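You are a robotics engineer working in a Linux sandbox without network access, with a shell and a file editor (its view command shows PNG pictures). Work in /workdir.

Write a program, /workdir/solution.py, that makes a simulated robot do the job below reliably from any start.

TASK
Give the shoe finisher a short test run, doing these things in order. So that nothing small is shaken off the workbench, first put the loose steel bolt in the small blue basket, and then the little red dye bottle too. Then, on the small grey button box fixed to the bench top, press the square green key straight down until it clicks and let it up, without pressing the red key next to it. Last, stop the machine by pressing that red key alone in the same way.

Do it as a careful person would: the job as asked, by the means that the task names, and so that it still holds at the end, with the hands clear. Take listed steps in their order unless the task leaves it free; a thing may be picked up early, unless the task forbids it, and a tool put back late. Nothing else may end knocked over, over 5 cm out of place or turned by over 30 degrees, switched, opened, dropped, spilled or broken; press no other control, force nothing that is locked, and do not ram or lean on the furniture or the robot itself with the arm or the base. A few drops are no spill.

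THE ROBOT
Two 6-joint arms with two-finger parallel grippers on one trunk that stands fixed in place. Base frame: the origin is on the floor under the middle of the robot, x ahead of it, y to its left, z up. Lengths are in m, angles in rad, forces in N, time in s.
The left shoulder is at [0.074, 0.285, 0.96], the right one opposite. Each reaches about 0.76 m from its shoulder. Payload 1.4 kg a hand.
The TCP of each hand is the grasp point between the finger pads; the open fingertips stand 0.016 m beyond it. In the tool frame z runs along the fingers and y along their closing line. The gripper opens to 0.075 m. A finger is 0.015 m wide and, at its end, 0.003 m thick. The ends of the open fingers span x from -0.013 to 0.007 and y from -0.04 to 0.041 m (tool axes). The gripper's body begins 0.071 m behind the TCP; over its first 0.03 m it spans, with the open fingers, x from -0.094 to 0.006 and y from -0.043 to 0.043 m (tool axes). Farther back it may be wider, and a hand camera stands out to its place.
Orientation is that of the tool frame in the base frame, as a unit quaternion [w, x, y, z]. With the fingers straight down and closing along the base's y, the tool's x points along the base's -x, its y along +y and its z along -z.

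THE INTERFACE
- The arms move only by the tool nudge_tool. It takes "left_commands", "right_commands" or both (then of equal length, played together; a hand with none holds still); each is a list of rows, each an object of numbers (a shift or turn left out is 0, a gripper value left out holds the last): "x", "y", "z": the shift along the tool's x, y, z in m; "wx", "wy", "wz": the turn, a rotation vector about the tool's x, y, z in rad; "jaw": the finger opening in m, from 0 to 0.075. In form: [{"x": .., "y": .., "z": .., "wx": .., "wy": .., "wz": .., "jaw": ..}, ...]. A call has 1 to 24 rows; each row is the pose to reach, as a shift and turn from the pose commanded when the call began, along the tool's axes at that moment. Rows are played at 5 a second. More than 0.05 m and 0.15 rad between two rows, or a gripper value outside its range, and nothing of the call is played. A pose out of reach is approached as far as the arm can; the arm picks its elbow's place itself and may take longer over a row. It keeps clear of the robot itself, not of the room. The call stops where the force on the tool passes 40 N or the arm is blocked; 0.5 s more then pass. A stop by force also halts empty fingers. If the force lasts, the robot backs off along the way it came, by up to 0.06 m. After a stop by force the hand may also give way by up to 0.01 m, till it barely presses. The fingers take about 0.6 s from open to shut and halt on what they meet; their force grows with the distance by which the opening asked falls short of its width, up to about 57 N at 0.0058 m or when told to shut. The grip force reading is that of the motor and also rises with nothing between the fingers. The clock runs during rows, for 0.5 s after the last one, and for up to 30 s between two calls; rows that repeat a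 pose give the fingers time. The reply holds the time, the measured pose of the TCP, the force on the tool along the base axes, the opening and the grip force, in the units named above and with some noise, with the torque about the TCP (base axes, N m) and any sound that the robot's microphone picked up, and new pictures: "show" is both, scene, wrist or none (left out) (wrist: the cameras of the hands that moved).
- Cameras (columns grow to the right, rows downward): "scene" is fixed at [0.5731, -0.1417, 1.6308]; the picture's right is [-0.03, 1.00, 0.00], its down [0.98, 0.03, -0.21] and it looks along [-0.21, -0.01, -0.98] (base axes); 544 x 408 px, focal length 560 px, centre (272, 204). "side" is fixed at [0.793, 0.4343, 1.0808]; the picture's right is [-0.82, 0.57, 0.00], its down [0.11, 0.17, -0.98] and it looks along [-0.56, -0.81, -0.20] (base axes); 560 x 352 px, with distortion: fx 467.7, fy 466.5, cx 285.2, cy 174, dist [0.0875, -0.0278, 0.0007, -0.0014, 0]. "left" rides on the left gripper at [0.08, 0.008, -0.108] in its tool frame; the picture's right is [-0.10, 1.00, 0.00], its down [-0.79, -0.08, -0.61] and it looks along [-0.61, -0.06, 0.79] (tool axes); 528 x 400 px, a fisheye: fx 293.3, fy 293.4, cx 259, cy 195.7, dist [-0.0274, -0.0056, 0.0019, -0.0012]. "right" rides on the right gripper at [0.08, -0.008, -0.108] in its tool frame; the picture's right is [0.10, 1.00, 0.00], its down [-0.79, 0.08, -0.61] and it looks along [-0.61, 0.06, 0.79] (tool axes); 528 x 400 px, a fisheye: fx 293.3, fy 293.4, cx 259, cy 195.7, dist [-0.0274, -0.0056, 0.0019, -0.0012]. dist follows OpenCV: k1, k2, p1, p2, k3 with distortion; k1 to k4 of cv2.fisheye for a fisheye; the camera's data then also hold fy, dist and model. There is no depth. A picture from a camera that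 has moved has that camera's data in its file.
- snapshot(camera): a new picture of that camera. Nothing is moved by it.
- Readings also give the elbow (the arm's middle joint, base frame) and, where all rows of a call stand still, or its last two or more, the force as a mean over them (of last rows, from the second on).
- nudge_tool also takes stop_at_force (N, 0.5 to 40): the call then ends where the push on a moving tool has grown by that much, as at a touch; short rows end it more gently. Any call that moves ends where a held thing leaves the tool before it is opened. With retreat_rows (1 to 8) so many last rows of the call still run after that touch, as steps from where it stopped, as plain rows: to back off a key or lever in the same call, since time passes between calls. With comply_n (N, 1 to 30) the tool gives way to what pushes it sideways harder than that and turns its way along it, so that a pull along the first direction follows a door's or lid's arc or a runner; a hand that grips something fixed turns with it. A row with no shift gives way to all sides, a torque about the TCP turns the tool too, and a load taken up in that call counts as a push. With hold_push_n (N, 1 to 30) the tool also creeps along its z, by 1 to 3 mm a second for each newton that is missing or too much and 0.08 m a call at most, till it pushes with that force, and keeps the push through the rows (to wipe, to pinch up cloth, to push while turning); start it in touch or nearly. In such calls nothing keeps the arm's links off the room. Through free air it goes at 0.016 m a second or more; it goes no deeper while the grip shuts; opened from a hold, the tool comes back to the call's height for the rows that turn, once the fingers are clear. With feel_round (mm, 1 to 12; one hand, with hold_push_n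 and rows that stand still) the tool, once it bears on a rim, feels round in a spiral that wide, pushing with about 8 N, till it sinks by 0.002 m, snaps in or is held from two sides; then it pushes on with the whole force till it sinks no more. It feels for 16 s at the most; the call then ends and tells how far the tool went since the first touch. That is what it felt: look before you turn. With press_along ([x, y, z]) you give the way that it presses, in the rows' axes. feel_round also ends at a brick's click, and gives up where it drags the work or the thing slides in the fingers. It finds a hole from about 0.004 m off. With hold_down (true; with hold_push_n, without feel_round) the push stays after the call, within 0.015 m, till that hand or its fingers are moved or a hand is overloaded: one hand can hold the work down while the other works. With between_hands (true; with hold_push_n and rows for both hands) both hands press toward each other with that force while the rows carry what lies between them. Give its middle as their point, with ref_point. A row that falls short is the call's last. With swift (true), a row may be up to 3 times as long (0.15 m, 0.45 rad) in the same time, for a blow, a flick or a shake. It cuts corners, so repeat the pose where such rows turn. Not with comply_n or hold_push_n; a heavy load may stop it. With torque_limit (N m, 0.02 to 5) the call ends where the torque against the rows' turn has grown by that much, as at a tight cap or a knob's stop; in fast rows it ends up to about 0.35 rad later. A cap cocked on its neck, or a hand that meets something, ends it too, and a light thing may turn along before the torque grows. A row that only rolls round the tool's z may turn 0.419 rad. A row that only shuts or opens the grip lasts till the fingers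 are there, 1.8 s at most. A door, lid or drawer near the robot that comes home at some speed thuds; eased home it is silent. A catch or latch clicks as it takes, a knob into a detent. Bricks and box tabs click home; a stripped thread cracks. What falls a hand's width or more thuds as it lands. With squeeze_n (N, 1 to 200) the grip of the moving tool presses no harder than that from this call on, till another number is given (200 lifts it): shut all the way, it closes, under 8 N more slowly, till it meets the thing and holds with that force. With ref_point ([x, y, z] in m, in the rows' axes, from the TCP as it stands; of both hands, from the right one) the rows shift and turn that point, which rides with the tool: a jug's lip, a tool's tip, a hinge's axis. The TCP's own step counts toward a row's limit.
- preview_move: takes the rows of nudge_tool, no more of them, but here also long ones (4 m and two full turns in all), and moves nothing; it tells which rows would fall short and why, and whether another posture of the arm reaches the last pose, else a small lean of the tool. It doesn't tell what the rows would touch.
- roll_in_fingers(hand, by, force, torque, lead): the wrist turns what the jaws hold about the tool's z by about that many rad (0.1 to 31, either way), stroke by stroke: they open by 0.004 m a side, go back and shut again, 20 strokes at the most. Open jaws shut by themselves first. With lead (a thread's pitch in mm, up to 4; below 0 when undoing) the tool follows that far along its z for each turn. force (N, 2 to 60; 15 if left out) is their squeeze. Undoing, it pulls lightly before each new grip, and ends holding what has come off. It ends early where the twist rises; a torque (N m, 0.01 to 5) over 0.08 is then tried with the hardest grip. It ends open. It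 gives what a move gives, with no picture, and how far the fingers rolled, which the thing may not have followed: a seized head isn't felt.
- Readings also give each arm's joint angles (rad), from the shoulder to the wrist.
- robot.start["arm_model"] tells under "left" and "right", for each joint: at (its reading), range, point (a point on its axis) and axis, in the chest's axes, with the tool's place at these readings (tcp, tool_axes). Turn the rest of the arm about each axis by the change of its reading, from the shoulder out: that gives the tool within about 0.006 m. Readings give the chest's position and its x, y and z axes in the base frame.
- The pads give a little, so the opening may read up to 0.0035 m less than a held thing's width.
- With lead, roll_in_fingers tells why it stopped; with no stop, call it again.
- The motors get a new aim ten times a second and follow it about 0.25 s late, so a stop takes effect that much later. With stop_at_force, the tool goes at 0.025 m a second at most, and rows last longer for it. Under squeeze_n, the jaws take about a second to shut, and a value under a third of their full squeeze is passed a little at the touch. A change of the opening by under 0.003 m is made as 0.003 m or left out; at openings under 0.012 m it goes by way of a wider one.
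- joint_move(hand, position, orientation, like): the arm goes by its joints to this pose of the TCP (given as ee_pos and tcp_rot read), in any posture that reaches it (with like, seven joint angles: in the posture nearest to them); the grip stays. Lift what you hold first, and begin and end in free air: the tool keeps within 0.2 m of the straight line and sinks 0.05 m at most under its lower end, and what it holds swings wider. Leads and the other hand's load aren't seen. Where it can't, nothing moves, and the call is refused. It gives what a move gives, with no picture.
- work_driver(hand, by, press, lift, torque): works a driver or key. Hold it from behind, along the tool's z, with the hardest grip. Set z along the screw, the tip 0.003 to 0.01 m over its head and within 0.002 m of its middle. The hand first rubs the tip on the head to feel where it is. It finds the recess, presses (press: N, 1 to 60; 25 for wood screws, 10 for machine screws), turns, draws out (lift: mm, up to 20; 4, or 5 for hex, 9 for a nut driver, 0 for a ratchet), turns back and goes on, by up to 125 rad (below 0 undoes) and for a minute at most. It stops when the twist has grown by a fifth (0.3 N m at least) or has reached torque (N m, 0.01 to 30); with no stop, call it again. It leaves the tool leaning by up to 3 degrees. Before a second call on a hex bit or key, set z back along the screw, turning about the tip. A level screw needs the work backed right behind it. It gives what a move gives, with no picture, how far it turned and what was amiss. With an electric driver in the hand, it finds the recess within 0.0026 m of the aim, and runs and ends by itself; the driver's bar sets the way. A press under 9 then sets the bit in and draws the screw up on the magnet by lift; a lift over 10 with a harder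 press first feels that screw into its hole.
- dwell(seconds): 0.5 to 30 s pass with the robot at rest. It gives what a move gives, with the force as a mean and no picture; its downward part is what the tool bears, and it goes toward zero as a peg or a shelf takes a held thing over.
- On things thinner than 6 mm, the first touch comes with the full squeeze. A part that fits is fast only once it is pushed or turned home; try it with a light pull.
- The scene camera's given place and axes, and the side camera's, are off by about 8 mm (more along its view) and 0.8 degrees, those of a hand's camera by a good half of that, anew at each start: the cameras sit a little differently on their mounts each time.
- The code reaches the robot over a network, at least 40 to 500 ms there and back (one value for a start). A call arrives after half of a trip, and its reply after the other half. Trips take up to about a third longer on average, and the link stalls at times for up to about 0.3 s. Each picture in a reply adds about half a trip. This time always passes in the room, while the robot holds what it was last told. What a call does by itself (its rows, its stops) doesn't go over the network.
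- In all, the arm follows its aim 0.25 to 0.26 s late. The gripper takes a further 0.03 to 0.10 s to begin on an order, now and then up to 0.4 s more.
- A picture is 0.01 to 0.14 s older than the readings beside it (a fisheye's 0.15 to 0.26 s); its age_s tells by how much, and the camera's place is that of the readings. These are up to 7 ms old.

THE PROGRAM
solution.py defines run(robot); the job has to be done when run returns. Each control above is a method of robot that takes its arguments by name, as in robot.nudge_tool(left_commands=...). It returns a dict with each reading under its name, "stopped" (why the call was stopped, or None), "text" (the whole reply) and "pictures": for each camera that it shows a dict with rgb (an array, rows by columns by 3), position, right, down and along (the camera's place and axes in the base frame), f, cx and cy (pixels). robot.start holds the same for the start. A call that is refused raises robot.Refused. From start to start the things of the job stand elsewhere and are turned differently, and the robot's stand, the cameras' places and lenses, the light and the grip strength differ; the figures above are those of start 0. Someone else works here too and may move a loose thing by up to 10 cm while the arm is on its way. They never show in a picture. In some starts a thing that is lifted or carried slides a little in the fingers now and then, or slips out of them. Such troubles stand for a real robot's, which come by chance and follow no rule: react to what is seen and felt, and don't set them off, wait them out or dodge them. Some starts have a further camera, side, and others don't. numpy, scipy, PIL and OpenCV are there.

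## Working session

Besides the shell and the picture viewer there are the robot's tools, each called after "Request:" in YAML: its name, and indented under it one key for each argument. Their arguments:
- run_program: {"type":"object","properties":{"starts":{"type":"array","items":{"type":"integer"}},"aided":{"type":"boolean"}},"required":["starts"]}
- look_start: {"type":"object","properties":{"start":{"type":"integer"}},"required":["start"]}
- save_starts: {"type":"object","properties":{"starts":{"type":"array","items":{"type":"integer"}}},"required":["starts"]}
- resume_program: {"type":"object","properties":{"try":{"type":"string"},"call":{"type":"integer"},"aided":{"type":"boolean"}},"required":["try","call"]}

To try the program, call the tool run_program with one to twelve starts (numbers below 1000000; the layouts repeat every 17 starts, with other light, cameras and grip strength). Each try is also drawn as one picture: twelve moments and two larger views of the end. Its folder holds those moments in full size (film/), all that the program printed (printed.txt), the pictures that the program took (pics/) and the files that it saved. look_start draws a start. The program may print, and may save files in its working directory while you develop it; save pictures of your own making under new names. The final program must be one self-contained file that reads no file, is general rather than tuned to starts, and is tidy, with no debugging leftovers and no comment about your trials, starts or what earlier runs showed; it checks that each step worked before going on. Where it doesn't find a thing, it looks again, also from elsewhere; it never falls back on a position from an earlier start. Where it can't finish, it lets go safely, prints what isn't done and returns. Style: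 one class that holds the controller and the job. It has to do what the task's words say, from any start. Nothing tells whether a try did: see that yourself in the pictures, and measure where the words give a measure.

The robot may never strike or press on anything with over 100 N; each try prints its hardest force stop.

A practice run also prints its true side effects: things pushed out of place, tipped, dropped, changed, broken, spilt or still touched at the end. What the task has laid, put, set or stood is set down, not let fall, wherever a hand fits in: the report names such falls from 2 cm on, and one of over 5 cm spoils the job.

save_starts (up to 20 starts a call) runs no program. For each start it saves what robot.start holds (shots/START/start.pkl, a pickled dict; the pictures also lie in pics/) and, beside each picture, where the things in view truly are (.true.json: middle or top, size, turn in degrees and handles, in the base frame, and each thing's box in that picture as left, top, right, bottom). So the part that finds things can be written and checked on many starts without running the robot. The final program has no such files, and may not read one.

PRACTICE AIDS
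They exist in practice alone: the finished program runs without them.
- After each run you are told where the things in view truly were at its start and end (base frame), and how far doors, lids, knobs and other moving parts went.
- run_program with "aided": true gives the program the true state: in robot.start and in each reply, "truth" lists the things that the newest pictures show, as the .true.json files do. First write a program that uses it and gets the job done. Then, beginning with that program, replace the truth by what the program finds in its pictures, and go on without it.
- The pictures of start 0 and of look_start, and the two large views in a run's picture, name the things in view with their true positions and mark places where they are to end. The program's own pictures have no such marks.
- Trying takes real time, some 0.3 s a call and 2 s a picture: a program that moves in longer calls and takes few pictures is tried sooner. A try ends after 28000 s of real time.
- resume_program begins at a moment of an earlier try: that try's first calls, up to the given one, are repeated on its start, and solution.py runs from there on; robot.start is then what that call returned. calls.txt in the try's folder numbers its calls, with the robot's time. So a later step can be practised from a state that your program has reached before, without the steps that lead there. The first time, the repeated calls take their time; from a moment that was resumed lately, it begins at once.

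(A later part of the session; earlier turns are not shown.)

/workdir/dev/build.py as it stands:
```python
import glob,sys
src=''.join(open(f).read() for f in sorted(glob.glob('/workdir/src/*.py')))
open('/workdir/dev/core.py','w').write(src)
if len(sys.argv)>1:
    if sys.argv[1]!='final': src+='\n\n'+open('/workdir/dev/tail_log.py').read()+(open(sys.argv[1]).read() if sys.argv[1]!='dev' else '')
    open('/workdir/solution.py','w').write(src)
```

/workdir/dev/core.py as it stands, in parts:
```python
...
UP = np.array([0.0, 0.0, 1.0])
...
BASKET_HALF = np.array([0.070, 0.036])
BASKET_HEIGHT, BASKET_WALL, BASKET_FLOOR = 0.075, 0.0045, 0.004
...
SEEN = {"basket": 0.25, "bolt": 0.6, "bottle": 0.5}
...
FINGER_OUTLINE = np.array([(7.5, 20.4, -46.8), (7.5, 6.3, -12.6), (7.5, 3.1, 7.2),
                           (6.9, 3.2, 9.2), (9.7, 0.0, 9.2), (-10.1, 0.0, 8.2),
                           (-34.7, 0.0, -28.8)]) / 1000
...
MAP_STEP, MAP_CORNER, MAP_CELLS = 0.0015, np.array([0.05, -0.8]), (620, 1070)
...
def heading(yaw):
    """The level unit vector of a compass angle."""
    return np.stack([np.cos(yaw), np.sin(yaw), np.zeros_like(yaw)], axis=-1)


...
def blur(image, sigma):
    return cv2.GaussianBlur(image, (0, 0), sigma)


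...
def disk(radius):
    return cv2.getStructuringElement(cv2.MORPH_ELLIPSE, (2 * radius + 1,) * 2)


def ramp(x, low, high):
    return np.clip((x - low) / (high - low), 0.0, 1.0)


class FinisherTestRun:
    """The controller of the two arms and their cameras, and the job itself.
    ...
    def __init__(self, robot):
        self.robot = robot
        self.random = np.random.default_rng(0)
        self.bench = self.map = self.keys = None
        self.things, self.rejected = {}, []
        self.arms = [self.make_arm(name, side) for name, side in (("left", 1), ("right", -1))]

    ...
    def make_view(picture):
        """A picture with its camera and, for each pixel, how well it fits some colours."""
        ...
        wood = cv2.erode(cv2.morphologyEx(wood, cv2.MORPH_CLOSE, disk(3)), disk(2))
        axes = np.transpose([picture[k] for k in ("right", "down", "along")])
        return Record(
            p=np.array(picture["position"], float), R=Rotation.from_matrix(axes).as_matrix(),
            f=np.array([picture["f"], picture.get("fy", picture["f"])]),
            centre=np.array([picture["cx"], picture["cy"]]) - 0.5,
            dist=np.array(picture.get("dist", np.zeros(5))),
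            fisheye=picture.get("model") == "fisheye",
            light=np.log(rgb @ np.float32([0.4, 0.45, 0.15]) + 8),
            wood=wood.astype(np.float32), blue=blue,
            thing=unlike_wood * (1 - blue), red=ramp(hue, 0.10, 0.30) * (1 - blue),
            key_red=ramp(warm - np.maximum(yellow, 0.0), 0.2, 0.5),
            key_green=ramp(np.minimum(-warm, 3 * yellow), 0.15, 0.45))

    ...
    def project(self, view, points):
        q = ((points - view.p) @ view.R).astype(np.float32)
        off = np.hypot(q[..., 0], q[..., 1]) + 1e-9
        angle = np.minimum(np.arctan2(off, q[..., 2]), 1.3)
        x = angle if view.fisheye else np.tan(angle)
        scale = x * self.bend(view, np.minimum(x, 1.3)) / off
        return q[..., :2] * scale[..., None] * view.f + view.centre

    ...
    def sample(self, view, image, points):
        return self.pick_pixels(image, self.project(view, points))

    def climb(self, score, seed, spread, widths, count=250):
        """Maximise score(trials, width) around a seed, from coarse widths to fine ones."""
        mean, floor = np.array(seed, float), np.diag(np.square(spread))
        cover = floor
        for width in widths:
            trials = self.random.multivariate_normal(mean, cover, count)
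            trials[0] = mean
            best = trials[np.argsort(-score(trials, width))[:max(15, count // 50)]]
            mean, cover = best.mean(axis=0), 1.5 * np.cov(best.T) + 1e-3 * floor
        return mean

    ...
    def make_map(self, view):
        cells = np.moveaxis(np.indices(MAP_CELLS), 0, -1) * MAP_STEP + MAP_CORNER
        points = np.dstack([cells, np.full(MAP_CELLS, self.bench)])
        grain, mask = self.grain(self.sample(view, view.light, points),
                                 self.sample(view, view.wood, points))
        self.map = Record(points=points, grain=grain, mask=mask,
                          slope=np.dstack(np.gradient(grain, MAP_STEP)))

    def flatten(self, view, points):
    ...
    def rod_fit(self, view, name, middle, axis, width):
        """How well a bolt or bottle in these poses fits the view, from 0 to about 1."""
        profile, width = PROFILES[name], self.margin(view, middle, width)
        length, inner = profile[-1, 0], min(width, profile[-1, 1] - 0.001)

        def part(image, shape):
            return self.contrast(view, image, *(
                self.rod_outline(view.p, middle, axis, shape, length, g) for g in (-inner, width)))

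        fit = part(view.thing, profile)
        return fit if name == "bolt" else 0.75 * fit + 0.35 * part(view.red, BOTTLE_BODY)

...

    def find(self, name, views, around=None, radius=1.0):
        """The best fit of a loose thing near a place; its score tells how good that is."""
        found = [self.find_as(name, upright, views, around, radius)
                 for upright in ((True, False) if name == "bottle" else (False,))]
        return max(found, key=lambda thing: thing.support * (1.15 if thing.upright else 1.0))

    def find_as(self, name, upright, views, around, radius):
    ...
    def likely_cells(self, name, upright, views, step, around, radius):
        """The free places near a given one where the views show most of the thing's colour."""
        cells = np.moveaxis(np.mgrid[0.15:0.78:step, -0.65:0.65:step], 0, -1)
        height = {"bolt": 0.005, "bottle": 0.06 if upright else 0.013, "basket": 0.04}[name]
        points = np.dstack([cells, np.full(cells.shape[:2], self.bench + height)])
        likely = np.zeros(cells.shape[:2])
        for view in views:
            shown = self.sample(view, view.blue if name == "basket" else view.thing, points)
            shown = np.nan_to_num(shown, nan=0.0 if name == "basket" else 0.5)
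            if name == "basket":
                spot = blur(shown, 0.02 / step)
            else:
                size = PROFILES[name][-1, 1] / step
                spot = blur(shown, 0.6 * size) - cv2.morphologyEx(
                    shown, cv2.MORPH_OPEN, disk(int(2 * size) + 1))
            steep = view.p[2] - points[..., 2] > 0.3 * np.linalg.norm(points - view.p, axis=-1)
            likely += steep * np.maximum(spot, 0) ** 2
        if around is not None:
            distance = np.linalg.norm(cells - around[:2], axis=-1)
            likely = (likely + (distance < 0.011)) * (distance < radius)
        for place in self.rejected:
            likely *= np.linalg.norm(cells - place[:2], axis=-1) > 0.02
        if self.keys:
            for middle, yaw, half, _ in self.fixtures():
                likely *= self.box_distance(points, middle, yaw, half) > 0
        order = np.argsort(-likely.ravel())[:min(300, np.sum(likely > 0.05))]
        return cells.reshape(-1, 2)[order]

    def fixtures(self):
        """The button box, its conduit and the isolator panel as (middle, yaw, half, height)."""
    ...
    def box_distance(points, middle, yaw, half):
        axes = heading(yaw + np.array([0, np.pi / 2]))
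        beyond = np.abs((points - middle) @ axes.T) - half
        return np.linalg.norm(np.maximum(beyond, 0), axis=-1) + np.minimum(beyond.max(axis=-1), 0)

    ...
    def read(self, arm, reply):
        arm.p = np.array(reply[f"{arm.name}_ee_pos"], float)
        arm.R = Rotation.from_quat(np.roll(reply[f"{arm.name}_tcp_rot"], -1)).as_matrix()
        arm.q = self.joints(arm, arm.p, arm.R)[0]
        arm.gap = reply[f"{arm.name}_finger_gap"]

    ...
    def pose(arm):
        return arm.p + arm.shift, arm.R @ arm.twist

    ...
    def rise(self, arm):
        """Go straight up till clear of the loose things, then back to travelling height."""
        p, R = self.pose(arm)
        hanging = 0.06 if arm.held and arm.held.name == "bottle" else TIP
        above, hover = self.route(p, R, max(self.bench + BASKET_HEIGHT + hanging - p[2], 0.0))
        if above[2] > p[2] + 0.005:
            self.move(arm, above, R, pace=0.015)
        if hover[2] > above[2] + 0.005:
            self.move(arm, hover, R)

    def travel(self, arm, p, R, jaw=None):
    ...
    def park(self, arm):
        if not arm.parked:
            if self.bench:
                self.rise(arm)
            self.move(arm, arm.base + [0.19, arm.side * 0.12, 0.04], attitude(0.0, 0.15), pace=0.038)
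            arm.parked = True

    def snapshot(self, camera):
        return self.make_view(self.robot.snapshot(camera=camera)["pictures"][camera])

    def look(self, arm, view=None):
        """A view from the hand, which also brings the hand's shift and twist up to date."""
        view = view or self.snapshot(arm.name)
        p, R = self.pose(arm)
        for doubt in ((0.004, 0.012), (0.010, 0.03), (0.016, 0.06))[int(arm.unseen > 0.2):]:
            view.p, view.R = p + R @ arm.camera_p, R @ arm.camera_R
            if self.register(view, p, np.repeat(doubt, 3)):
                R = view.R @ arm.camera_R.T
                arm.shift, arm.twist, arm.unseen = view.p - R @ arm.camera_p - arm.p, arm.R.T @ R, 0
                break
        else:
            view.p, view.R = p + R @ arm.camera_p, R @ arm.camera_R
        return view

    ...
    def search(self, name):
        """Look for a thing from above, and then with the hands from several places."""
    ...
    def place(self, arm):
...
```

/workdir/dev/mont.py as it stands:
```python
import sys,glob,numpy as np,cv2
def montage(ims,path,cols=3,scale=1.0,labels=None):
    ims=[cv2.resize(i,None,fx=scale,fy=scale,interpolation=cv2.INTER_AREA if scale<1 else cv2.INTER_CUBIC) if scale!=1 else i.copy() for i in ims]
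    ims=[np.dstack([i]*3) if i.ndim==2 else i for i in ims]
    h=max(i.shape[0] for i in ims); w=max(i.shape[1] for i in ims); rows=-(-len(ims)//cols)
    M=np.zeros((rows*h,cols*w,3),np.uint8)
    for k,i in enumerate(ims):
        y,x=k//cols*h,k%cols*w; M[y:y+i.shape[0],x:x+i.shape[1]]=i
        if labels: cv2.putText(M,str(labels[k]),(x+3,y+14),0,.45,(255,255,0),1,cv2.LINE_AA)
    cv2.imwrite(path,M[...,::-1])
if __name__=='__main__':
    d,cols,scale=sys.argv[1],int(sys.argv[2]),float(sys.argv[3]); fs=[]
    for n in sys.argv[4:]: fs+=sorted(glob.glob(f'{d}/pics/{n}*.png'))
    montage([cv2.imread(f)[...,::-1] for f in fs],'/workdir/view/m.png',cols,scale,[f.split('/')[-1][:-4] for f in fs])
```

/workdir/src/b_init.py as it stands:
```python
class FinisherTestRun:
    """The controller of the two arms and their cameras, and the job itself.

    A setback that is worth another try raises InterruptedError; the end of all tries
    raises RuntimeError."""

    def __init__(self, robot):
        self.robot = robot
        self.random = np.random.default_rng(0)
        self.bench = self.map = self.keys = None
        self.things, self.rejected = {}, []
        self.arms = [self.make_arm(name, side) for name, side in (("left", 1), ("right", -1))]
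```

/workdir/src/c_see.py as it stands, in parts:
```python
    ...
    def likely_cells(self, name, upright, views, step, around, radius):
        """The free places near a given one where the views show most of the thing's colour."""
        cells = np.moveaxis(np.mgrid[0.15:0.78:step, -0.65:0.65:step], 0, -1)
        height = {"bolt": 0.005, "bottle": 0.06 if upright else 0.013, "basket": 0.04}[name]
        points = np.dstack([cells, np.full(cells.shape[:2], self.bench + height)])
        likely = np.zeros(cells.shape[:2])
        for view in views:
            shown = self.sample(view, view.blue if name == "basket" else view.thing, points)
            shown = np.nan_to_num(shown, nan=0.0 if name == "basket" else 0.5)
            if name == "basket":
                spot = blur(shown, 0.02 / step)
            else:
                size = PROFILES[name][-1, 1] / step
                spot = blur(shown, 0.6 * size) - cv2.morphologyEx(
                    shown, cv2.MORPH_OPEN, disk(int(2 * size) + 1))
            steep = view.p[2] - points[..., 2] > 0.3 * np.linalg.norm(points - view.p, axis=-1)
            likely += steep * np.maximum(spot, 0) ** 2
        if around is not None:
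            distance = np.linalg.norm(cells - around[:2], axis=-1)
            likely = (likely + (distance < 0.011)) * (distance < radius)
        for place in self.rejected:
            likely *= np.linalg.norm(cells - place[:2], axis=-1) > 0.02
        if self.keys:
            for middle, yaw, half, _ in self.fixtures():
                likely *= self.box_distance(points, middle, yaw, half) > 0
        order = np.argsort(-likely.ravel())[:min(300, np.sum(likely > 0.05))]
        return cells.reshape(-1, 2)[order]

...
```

```bash
cd /workdir && cut -c1-200 runs/004_start0/log.txt; ls runs/004_start0/pics | grep png | tr '\n' ' '
```

```text
   0.0 SURVEY
   3.1   #1 move l [ 250.  420. 1000.] err [ 1.5  0.3 -3.9] 0.6d  gap 75.1
   5.4   #2 move r [ 250. -420. 1000.] err [ 0.1 -3.3 -1.9] 0.6d  gap 75.1
   9.1   #4 move l [374.6  12.6 210. ] err [0.9 2.8 6.8] 0.2d  gap 75.1
   9.1 mount [ 3.5 -1.5 -3.1] bench 0.747
   9.1   #5 look l cc 0.82  shift [-14.2  -9.3   3.2] d [-14.2  -9.3   3.2] tw [ 1.4  1.3 -5.6] tip 200.2
  13.0   #6 move l [250.  420.  252.5] err [-0.6 -0.4 -4.5] 0.3d  gap 75.1
  15.9   #7 move r [ 363.9 -108.2  210. ] err [-3.4  1.7  0.2] 0.7d  gap 75.1
  15.9 mount [-1.7 -3.8  1.9] bench 0.747
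  15.9   #8 look r cc 0.81  shift [ -7.7 -17.6   8.6] d [ -7.7 -17.6   8.6] tw [ 3.5  1.  -7. ] tip 198.3
  15.9   find basket 3 0.98 [ 403.9 -261.4] 163  1
  15.9   find bolt 3 0.91 [ 456.1 -140.8] 183  1
  15.9   find bottle 3 0.80 [509.  -81.5] 7 up 1
  15.9 PICK bolt
  15.9 APPROACH bolt right cost 0.3 [ 2.7 11.5  5.7] [0. 0. 0.]
  19.2   #9 move r [ 440.9 -148.7  165. ] err [1.8 1.  3.3] 0.3d  gap 30.4
  19.2   #10 look r cc 0.83  shift [-12.  -17.7   6. ] d [-4.3 -0.  -2.7] tw [ 3.5 -0.3 -7.3] tip 146.9
  19.2   find bolt 1 0.93 [ 456.3 -140.2] 182  0.02
  21.9   #11 move r [ 453.2 -141.3   42.6] err [-1.9  0.7 -1.5] 0.3d  gap 30.4
  21.9   #12 look r cc 0.70  shift [-12.4 -19.4   4.6] d [-0.5 -1.7 -1.4] tw [ 3.2 -0.7 -7.3] tip 20.9
  21.9   find bolt 1 0.89 [ 457.5 -140.2] 184  0.02
  23.3   #13 move r [ 454.4 -141.5   42.6] err [-1.   0.4  0.2] 0.3d  gap 30.4
  23.3   #14 look r cc 0.70  shift [-12.3 -18.7   4.2] d [ 0.1  0.7 -0.3] tw [ 3.3 -0.5 -7.2] tip 23.6
  23.3   find bolt 1 0.92 [ 457.3 -140.2] 184  0.02
  25.1   #15 move r [ 454.2 -141.5   18.8] err [ 0.6 -1.7  0.4] 0.2d push 0 F [0.0, 0.2, 1.5] dq [ 5.4 -1.1  3.4 -4.6  5.2  5.6] gap 30.4
  26.4   #16 move r [ 454.2 -141.5   13.8] err [ 0.7 -0.6  3.9] 0.2d push 0 F [0.4, -0.1, 3.5] dq [  3.1   5.    8.3 -15.3   4.6   3.4] gap 30.4
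  26.4   #17 look r cc 0.66  shift [-12.5 -19.5   4.5] d [-0.1 -0.8  0.3] tw [ 3.2 -0.5 -7.3] tip -0.9
  28.9   #18 jaw 0.0 gap 0.0067 43.1
  31.1   #19 move r [ 455.2 -143.    91. ] err [ 0.5 -0.6  0.4] 0.3d  gap 6.7
  32.6   #20 move r [ 448.  -147.1  165. ] err [ 1.3 -1.1  0.1] 0.3d  gap 6.7
  32.6 PLACE right
  32.6 APPROACH basket right cost 1.2 [-9.3 -0.7  1.1] [24.4 -1.9  4.8]
  35.4   #21 move r [ 381.5 -253.2  165. ] err [-0.3  1.9 -0. ] 0.8d  gap 6.7
  35.4   #22 look r cc 0.87  shift [-13.6 -19.6   7.9] d [-1.1 -0.1  3.4] tw [ 3.6 -0.6 -7.1] tip 152.2
  35.4   find basket 1 0.76 [ 404.2 -261.8] 162  0.02
  37.5   #23 move r [ 381.7 -252.7  108.9] err [-1.6 -0.5 -2.9] 0.4d  gap 6.7
  37.5   #24 look r cc 0.87  shift [-13.5 -19.7   8.5] d [ 0.2 -0.1  0.6] tw [ 3.5 -0.9 -7.2] tip 90.4
  37.5   find basket 1 0.62 [ 401.8 -260.9] 163  0.02
  39.7   #25 move r [ 379.2 -252.1   55.7] err [-1.3 -0.3  1.3] 0.4d  gap 6.7
  39.7   #26 look r cc 0.87  shift [-14.  -21.5   6.8] d [-0.6 -1.7 -1.6] tw [ 3.4 -0.8 -7. ] tip 39.0
  41.7   #27 move r [ 379.2 -252.1   30.7] err [ 1.8 -0.8  0.6] 0.2d push 0 F [-1.1, -1.0, 1.4] dq [ 3.4 -2.4  7.8 -4.1  1.3  1.1] gap 6.7
  41.7   #28 look r cc 0.83  shift [-14.2 -22.4   6.8] d [-0.2 -1.  -0.1] tw [ 3.3 -0.7 -7. ] tip 15.0
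  43.5   #29 jaw 0.014 gap 0.0136 0.0
  45.5   #30 move r [ 379.2 -252.1   60.7] err [ 1.8 -1.2  0.8] 0.5d  gap 13.6
  46.8   #31 move r [ 381.1 -253.3   91. ] err [ 0.7 -0.2 -1.1] 0.0d  gap 13.6
  48.2   #32 move r [ 381.1 -254.2  165. ] err [-2.3 -0.7  2.4] 0.2d  gap 13.6
  48.2   #33 look r cc 0.87  shift [-13.3 -20.1   7.8] d [0.9 2.3 1. ] tw [ 3.5 -0.6 -7. ] tip 152.2
  48.2   find basket 1 0.82 [ 404.8 -259.8] 164  0.02
  48.2   find bolt 1 0.40 [ 415.1 -307.2] 163  0.07
  48.2 SEARCH bolt
  51.0   #34 move r [ 250.  -420.   252.5] err [ 2.7 -1.3  1.1] 0.7d  gap 13.6
  51.0   find bolt 1 0.51 [ 459.5 -232.1] 341  1
  53.1   #36 move r [ 305.5 -271.4  210. ] err [ 1.   2.3 -1. ] 0.7d  gap 74.8
  53.1   #37 look r cc 0.81  shift [-12.8 -22.2   8.4] d [ 0.5 -2.1  0.6] tw [ 3.2 -0.1 -6.9] tip 192.8
  53.1   find bolt 2 0.62 [ 519.1 -254.1] 75  1
  53.1 PICK bolt
  53.1 APPROACH bolt right cost 2.8 [-105.1  -20.6  -11.5] [0. 0. 0.]
  57.9   #38 move r [ 525.8 -281.6  165. ] err [-3.6 -3.1  1.5] 0.7d  gap 29.9
  57.9   #39 look r cc 0.86  shift [-16.6  -8.7   2.4] d [-3.8 13.5 -6. ] tw [ 0.1 -3.2 -7.3] tip 139.4
  57.9   find bolt 1 0.00 0.02
  57.9   #40 look r cc 0.86  shift [-16.6  -8.2   2.6] d [0.1 0.5 0.2] tw [ 0.  -3.4 -7.4] tip 139.6
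  57.9   find bolt 2 0.44 [ 605.2 -235.9] 90  0.15
  57.9 SEARCH bolt
  62.9   #42 move r [ 250.  -420.   252.5] err [2.7 1.2 4.3] 0.9d  gap 29.9
  62.9   find bolt 1 0.53 [ 459.5 -232.2] 341  1
  65.0   #44 move r [ 305.5 -271.4  210. ] err [ 4.7  0.6 -1.7] 0.5d  gap 74.5
  65.0   #45 look r cc 0.84  shift [-12.6 -21.8   8. ] d [  4.  -13.7   5.4] tw [ 3.3 -0.2 -7. ] tip 195.6
  65.0   find bolt 2 0.71 [ 513.6 -254.1] 75  1
  65.0 EXC pick the bolt is not where it was
  65.0 PICK bolt
  65.0 APPROACH bolt right cost 3.3 [-105.3   -0.6   -5.7] [0. 0. 0.]
  69.7   #46 move r [ 520.7 -255.8  165. ] err [-1.7 -0.6  1.9] 0.5d  gap 29.6
  69.7   #47 look r cc 0.86  shift [-15.9 -13.2   5.1] d [-3.3  8.6 -3. ] tw [-0.7 -2.7 -7.2] tip 147.1
  69.7   find bolt 1 0.00 0.02
  69.7   #48 look r cc 0.86  shift [-15.9 -12.3   5.4] d [-0.   0.9  0.3] tw [-0.7 -3.  -7.2] tip 147.3
  69.7   find bolt 2 0.59 [ 409.8 -328.2] 165  0.15
  69.7 SEARCH bolt
  74.7   #50 move r [ 250.  -420.   252.5] err [-1.   0.9  0.1] 0.5d  gap 29.6
  74.7   find bolt 1 0.51 [ 461.1 -232.8] 340  1
  76.8   #52 move r [ 305.5 -271.4  210. ] err [-0.4  1.4 -1.9] 1.0d  gap 74.8
  76.8   #53 look r cc 0.85  shift [-12.3 -22.4   7.7] d [  3.7 -10.1   2.3] tw [ 3.2 -0.2 -7. ] tip 192.3
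  76.8   find bolt 2 0.67 [ 516.6 -254.7] 72  1
  76.8 EXC pick the bolt is not where it was
  76.8 PICK bolt
  76.8 APPROACH bolt right cost 4.0 [-107.7   -8.6  -11.5] [0. 0. 0.]
  81.6   #54 move r [ 527.2 -268.3  165. ] err [ 0.5 -2.2 -0.5] 0.6d  gap 30.4
  81.6   #55 look r cc 0.87  shift [-15.8 -11.3   3.9] d [-3.6 11.1 -3.8] tw [-0.6 -3.  -7.2] tip 141.5
  81.6   find bolt 1 0.00 0.02
  81.6   #56 look r cc 0.87  shift [-15.7 -10.7   4.1] d [0.1 0.6 0.3] tw [-0.7 -3.3 -7.2] tip 141.9
  81.6   find bolt 2 0.44 [ 605.4 -225.4] 89  0.15
  81.6 SEARCH bolt
  86.9   #58 move r [ 250.  -420.   252.5] err [-0.5  2.8  1.3] 0.7d  gap 30.4
  86.9   find bolt 1 0.47 [ 367.5 -211.3] 347  1
  89.0   #60 move r [ 305.5 -271.4  210. ] err [-0.6  1.9 -5.2] 0.7d  gap 75.1
  89.0   #61 look r cc 0.84  shift [-12.3 -22.3   8.2] d [  3.4 -11.7   4.1] tw [ 3.1 -0.4 -7. ] tip 190.5
  89.0   find bolt 2 0.49 [ 607.8 -237.6] 275  1
  91.4   #62 move r [ 250.  -420.   252.5] err [-3.1 -3.4  3.2] 1.2d  gap 75.1
  94.2   #63 move l [325.   66.2 210. ] err [ 0.8  2.2 -1.5] 0.2d  gap 75.1
  94.2   #64 look l cc 0.80  shift [-15.5 -10.8   3.4] d [-1.3 -1.5  0.2] tw [ 1.5  1.1 -5.5] tip 191.3
  94.2   find bolt 2 0.53 [ 361.6 -209.7] 346  1
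  96.8   #65 move l [441.1  80.1 210. ] err [ 0.2 -2.5  1.1] 0.3d  gap 75.1
  96.8   #66 look l cc 0.83  shift [-15.1 -13.2   2.7] d [ 0.4 -2.3 -0.7] tw [ 1.9  1.3 -5.4] tip 192.8
  96.8   find bolt 2 0.61 [ 458.4 -232.4] 166  1
  96.8 EXC pick the bolt is not where it was
  96.8 PICK bolt
  96.8 EXC pick no hand can get at the bolt
  96.8 WITHDRAW
 100.5   #67 move l [250.  420.  252.5] err [2.2 0.6 0. ] 0.4d  gap 75.1
 100.5 cpu 11
000_left.png 000_right.png 000_scene.png 000_side.png 004_scene.png 006_left.png 010_right.png 013_right.png 015_right.png 017_right.png 021_right.png 027_right.png 030_right.png 032_right.png 034_right.png 040_right.png 043_scene.png 045_right.png 048_right.png 049_right.png 050_scene.png 052_scene.png 054_right.png 057_right.png 058_right.png 059_scene.png 061_scene.png 063_right.png 066_right.png 067_right.png 068_scene.png 070_scene.png 072_right.png 076_left.png 078_left.png 
```

```bash
cd /workdir && python dev/mont.py runs/004_start0 3 0.8 017_right 027_right 034_right 040_right 043_scene 045_right
```

```text
(no output)
```

View /workdir/view/m.png

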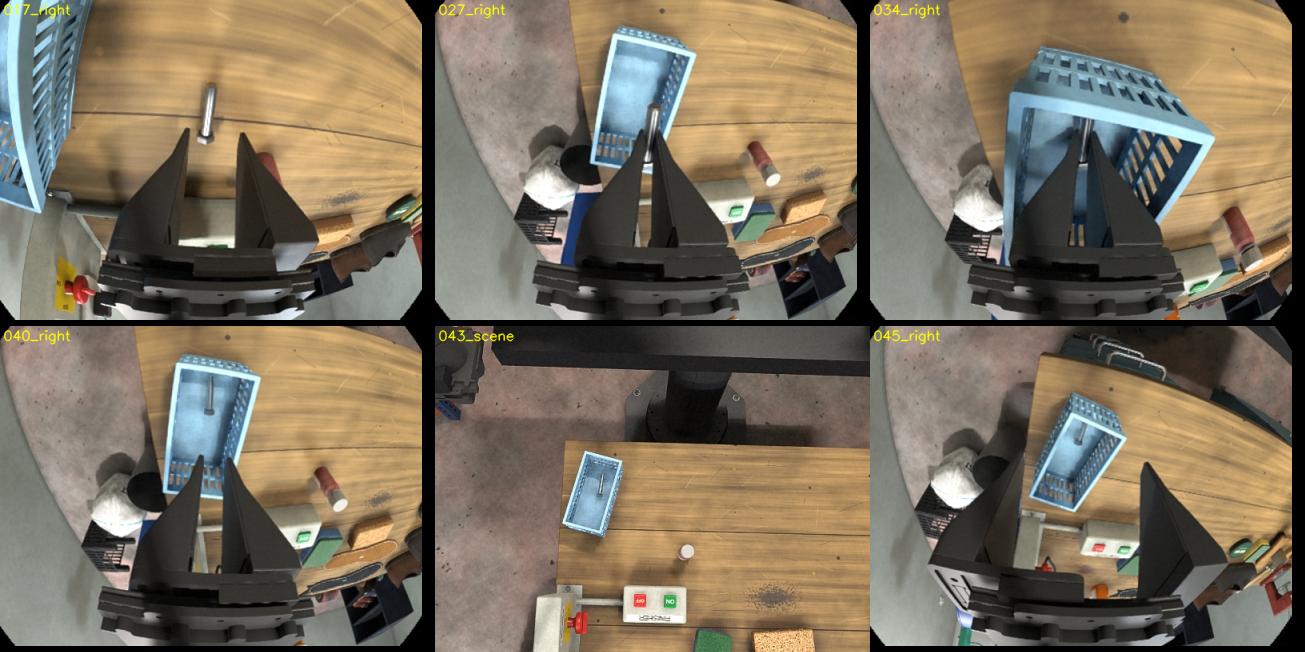

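```bash
cd /workdir && cat > dev/inb.py <<'EOF'
import sys; sys.path.insert(0,'/workdir/dev')
from core import *; from mont import montage
ims=[]
for f,c,w in (('040_right',(262,110),130),('043_scene',(205,205),110),('045_right',(262,150),130)):
    rgb=cv2.imread(f'/workdir/runs/004_start0/pics/{f}.png')[...,::-1].copy()
    L=np.log(blur(rgb.astype(np.float32),.8)+4); cool=L[...,2]-L[...,0]
    B=np.log(cv2.medianBlur(rgb,21).astype(np.float32)+4); dc=(B[...,2]-B[...,0])-cool; dl=B[...,2]-L[...,2]
    for im in (rgb,(255*ramp(cool,0,.7)).astype(np.uint8),(255*ramp(dc,0,.3)).astype(np.uint8),(255*ramp(dl,0,.6)).astype(np.uint8)):
        ims.append(cv2.resize(cv2.getRectSubPix(im,(w,w),c),(260,260),interpolation=cv2.INTER_CUBIC))
montage(ims,'/workdir/view/m.png',4)
EOF
python dev/inb.py
```

```text
(no output)
```

View /workdir/view/m.png

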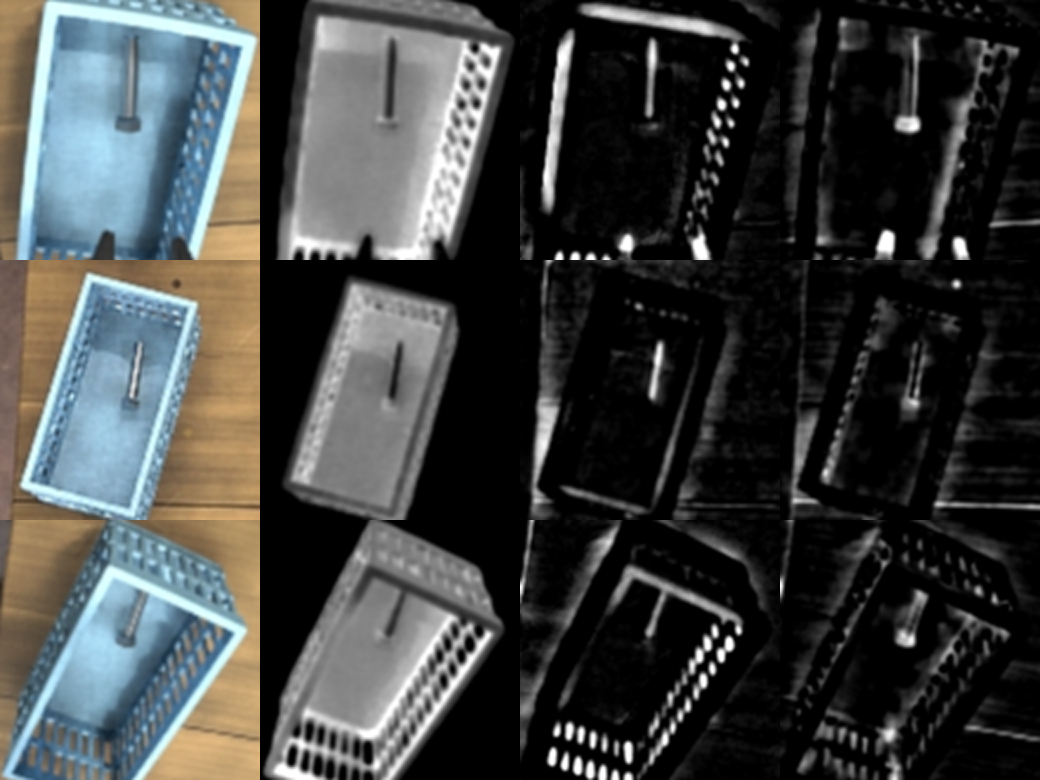

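```bash
cd /workdir && python - <<'EOF'
s=open('src/c_see.py').read()
s=s.replace('''            light=np.log(rgb @''','''            rgb=rgb, light=np.log(rgb @''')
s=s.replace('''    def climb(''','''    def cover(self, view, points):
        """The pixels of a view that the hull of these points covers."""
        hull = cv2.convexHull(np.rint(self.project(view, points)).astype(np.int32))
        return cv2.fillConvexPoly(np.zeros(view.light.shape, np.uint8), hull, 1)

    def climb(''',1)
s=s.replace('''        self.map = Record(points=points, grain=grain, mask=mask,
                          slope=np.dstack(np.gradient(grain, MAP_STEP)))
''','''        self.map = Record(points=points, grain=grain, mask=mask, view=view,
                          slope=np.dstack(np.gradient(grain, MAP_STEP)))
        solid = cv2.morphologyEx(mask, cv2.MORPH_OPEN, disk(4)).astype(np.uint8)
        parts = cv2.connectedComponents(solid)[1]
        top = parts == 1 + np.argmax(np.bincount(parts.ravel())[1:])
        self.map.beside = 1 - self.cover(view, points[top]).astype(np.float32)
''')
s=s.replace('''        fit = part(view.thing, profile)''','''        fit = part(view.bolt if name == "bolt" else view.thing, profile)''')
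s=s.replace('''        found = [self.find_as(''','''        if name == "bolt":
            for view in views:
                view.bolt = self.bolt_image(view)
        found = [self.find_as(''')
s=s.replace('''    def find(self, name''','''    def bolt_image(self, view):
        """What may be steel.  In the basket it mirrors the blue, but is greyer or darker."""
        basket = self.things.get("basket")
        if not basket:
            return view.thing
        corners = np.array([(1, 1), (1, -1), (-1, -1), (-1, 1)])
        edge = np.linspace(corners, np.roll(corners, 1, axis=0), 8).reshape(-1, 2)
        axes = heading(basket.yaw + np.array([0, np.pi / 2]))
        outer, inner = (basket.p + edge * (BASKET_HALF + grow) @ axes
                        for grow in (0.002, -BASKET_WALL - 0.002))
        whole = self.cover(view, np.vstack([outer, outer + BASKET_HEIGHT * UP]))
        floor = (self.cover(view, inner + BASKET_FLOOR * UP)
                 * self.cover(view, inner + BASKET_HEIGHT * UP))
        size = int(0.016 * view.f[0] / np.linalg.norm(basket.p - view.p))
        usual = cv2.medianBlur(view.rgb.astype(np.uint8), 2 * min(size, 40) + 1)
        red, _, blue = np.moveaxis(np.log((usual + 4.0) / (blur(view.rgb, 0.8) + 4)), -1, 0)
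        steel = ramp(np.maximum(blue - red, 0) / 0.16 + np.maximum(blue, 0) / 0.3, 0.25, 1.0)
        return np.where(whole, steel * floor + 0 * view.thing, view.thing).astype(np.float32)

    def find(self, name''')
s=s.replace('''            shown = self.sample(view, view.blue if name == "basket" else view.thing, points)
''','''            image = getattr(view, {"basket": "blue", "bolt": "bolt", "bottle": "thing"}[name])
            shown = self.sample(view, image, points)
''')
s=s.replace('''        for place in self.rejected:
            likely *= np.linalg.norm(cells - place[:2], axis=-1) > 0.02
        if self.keys:
            for middle, yaw, half, _ in self.fixtures():
                likely *= self.box_distance(points, middle, yaw, half) > 0
''','''        likely *= sum(np.linalg.norm(cells - p[:2], axis=-1) < 0.02 for p in self.missed[name]) < 2
        ground = points - height * UP
        likely *= ~(self.sample(self.map.view, self.map.beside, ground) > 0.5)
        for middle, yaw, half, _ in self.fixtures():
            likely *= self.box_distance(ground, middle, yaw, half) > 0
''')
open('src/c_see.py','w').write(s)
s=open('src/b_init.py').read()
s=s.replace("self.things, self.rejected = {}, []","self.things = dict.fromkeys(SEEN)\n        self.missed = {name: [] for name in SEEN}")
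open('src/b_init.py','w').write(s)
s=open('src/d_arm.py').read()
s=s.replace('''        else:
            view.p, view.R = p + R @ arm.camera_p, R @ arm.camera_R
        return view
''','''        p, R = self.pose(arm)
        view.p, view.R = p + R @ arm.camera_p, R @ arm.camera_R
        for side in (-1, 1):
            finger = (FINGER_OUTLINE + [0, arm.gap / 2, 0]) * [1, side, 1]
            hidden = cv2.dilate(self.cover(view, p + finger @ R.T), disk(3)) > 0
            view.thing[hidden] = view.red[hidden] = view.blue[hidden] = np.nan
        return view
''')
open('src/d_arm.py','w').write(s)
s=open('src/f_job.py').read()
s=s.replace('''                self.rise(arm)
                views = [self.look(arm), self.snapshot("scene")]
''','''                self.missed[name].append(old.p)
                self.rise(arm)
                views = [self.look(arm), self.snapshot("scene")]
''')
open('src/f_job.py','w').write(s)
EOF
cat > dev/replay.py <<'EOF'
"""load a run's logged views for offline work"""
import sys,pickle,json,glob,re; sys.path.insert(0,'/workdir/dev')
from core import *
np.set_printoptions(linewidth=200,suppress=True,precision=1)
def pic(f):
    d=json.load(open(f[:-4]+'.json')); d['rgb']=cv2.imread(f)[...,::-1].copy(); return d
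def load(run):
    d=f'/workdir/runs/{run}'; V=pickle.load(open(d+'/views.pkl','rb'))
    fs=sorted(f for f in glob.glob(d+'/pics/*.png') if not re.search(r'/000_',f))
    sc=[f for f in fs if 'scene' in f]; wr=[f for f in fs if 'scene' not in f]
    J=FinisherTestRun.__new__(FinisherTestRun); J.random=np.random.default_rng(0); J.bench=V[0]['bench']; J.keys=V[0]['keys']; J.things={}; J.missed={n:[] for n in SEEN}
    J.make_map(J.make_view(pic(sc[0])))
    for v,f in zip(V,wr): v['file']=f
    def view(v):
        w=J.make_view(pic(v['file'])); w.p,w.R=v['p'].copy(),v['R'].copy(); p,R=v['tool']
        J.things={k:x and Record(**x) for k,x in v['things'].items()}
        for side in (-1,1):
            finger=(FINGER_OUTLINE+[0,v['gap']/2,0])*[1,side,1]; hidden=cv2.dilate(J.cover(w,p+finger@R.T),disk(3))>0
            w.thing[hidden]=w.red[hidden]=w.blue[hidden]=np.nan
        return w
    return J,V,view,[J.make_view(pic(f)) for f in sc]
EOF
python dev/build.py dev && cat > /tmp/t.py <<'EOF'
import sys; sys.path.insert(0,'/workdir/dev')
from replay import *
J,V,view,S=load('004_start0')
for v in V:
    if v['n']>=33:
        w=view(v); f=J.find('bolt',[w]); print(v['n'],v['file'][-14:],'%.2f'%f.score,1e3*f.p,np.degrees(f.yaw))
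for s in S:
    f=J.find('bolt',[s]); print('%.2f'%f.score,1e3*f.p,np.degrees(f.yaw))
EOF
python /tmp/t.py
```

```text
33 /040_right.png 0.88 [ 377.2 -249.9  757. ] 170.71757399211575
37 /045_right.png 0.54 [611.2 351.6 753. ] 74.5992932909653
39 /048_right.png 0.79 [ 376.  -249.2  757. ] 171.71918799749827
40 /049_right.png 0.78 [ 378.2 -250.4  757. ] 174.73682009084797
45 /054_right.png 0.58 [611.2 351.1 753. ] 77.54732133166796
47 /057_right.png 0.54 [ 758.2 -240.7  753. ] 203.32497750060168
48 /058_right.png 0.55 [ 773.9 -233.   753. ] 207.86629462285134
53 /063_right.png 0.59 [610.3 343.5 753. ] 85.61019514910046
55 /066_right.png 0.82 [ 383.3 -251.2  757. ] 347.42462614228276
56 /067_right.png 0.82 [ 383.1 -251.2  757. ] 347.4457980622688
61 /072_right.png 0.45 [754.4 -61.8 753. ] 213.476565092934
64 s/076_left.png 0.44 [581.9  88.5 753. ] 277.8098541094913
66 s/078_left.png 0.63 [645.8 -30.7 753. ] 75.41456986505283
0.93 [ 454.1 -140.1  753. ] 181.75659007533895
0.92 [ 376.2 -249.1  757. ] 173.64755079786738
0.92 [ 377.2 -248.3  757. ] 175.5300798063661
0.90 [ 375.9 -249.   757. ] 173.31215900102376
0.91 [ 376.7 -248.7  757. ] 176.5119348686389
0.91 [ 376.2 -248.9  757. ] 175.649435605957
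0.92 [ 376.1 -248.9  757. ] 174.17503701855736
0.91 [ 377.1 -248.7  757. ] 176.45350993244907
```

```bash
cd /workdir && sed -i 's/steep = view.p\[2\] - points\[..., 2\] > 0.3 \*/steep = view.p[2] - points[..., 2] > 0.45 */' src/c_see.py && python dev/build.py dev
```

```text
(no output)
```

Request:
run_program:
  starts: [0]
  aided: true

```text
start 0: the program ran to its end; ended at 145 s after 110 calls; force stops 0; side effects: none; picture: runs/005_start0/film.png
truly, at the start (base frame, m): bolt middle [0.468, -0.122, 0.746], turned 93.0 degrees; small basket middle [0.415, -0.241, 0.777], turned -107.0 degrees; small dye bottle middle [0.52, -0.064, 0.776], turned 90.0 degrees; green bench button middle [0.609, -0.093, 0.793], slid to -0.0 (shut 0.0, open 0.005); red bench button middle [0.609, -0.147, 0.793], slid to -0.0 (shut 0.0, open 0.005); bottle cap middle [0.52, -0.064, 0.808], turned 90.0 degrees; red isolator switch middle [0.645, -0.249, 0.84], turned to 90.0 degrees (shut 0.0, open 90.0); top narrow drawer middle [0.451, -0.145, 0.601], slid to 0.0 (shut 0.0, open 0.27)
truly, at the end (base frame, m): bolt middle [0.375, -0.257, 0.75], turned -94.0 degrees; small basket middle [0.414, -0.241, 0.777], turned -107.0 degrees; small dye bottle middle [0.398, -0.228, 0.757], turned -125.0 degrees; green bench button middle [0.609, -0.093, 0.793], slid to -0.0 (shut 0.0, open 0.005); red bench button middle [0.609, -0.147, 0.793], slid to -0.0 (shut 0.0, open 0.005); bottle cap middle [0.372, -0.21, 0.757], turned -125.0 degrees; red isolator switch middle [0.645, -0.249, 0.84], turned to 90.0 degrees (shut 0.0, open 90.0); horsehair shoe brush middle [0.638, 0.528, 0.76], turned -180.0 degrees
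truly, parts that move: green bench button slides from 0 (shut) to 5 (open) mm: -0 at the start, -0 to 5 on the way, -0 at the end; red bench button slides from 0 (shut) to 5 (open) mm: -0 at the start, -0 to 4.5 on the way, -0 at the end; red isolator switch turns from 0 (shut) to 90 (open) degrees: 90 at the start, 90 to 90 on the way, 90 at the end; top narrow drawer slides from 0 (shut) to 270 (open) mm: 0 at the start, 0 to 0 on the way, 0 at the end; sole heel turns from 0 (shut) to 50 (open) degrees: 0 at the start, 0 to 0 on the way, 0 at the end; second narrow drawer slides from 0 (shut) to 270 (open) mm: 0 at the start, 0 to 0 on the way, 0 at the end; sole waist turns from 0 (shut) to 50 (open) degrees: -0 at the start, -0 to -0 on the way, -0 at the end; small spray bottle trigger turns from 0 (shut) to 20 (open) degrees: -0 at the start, -0 to -0 on the way, -0 at the end
Trying again: the bolt is not where it was.
```

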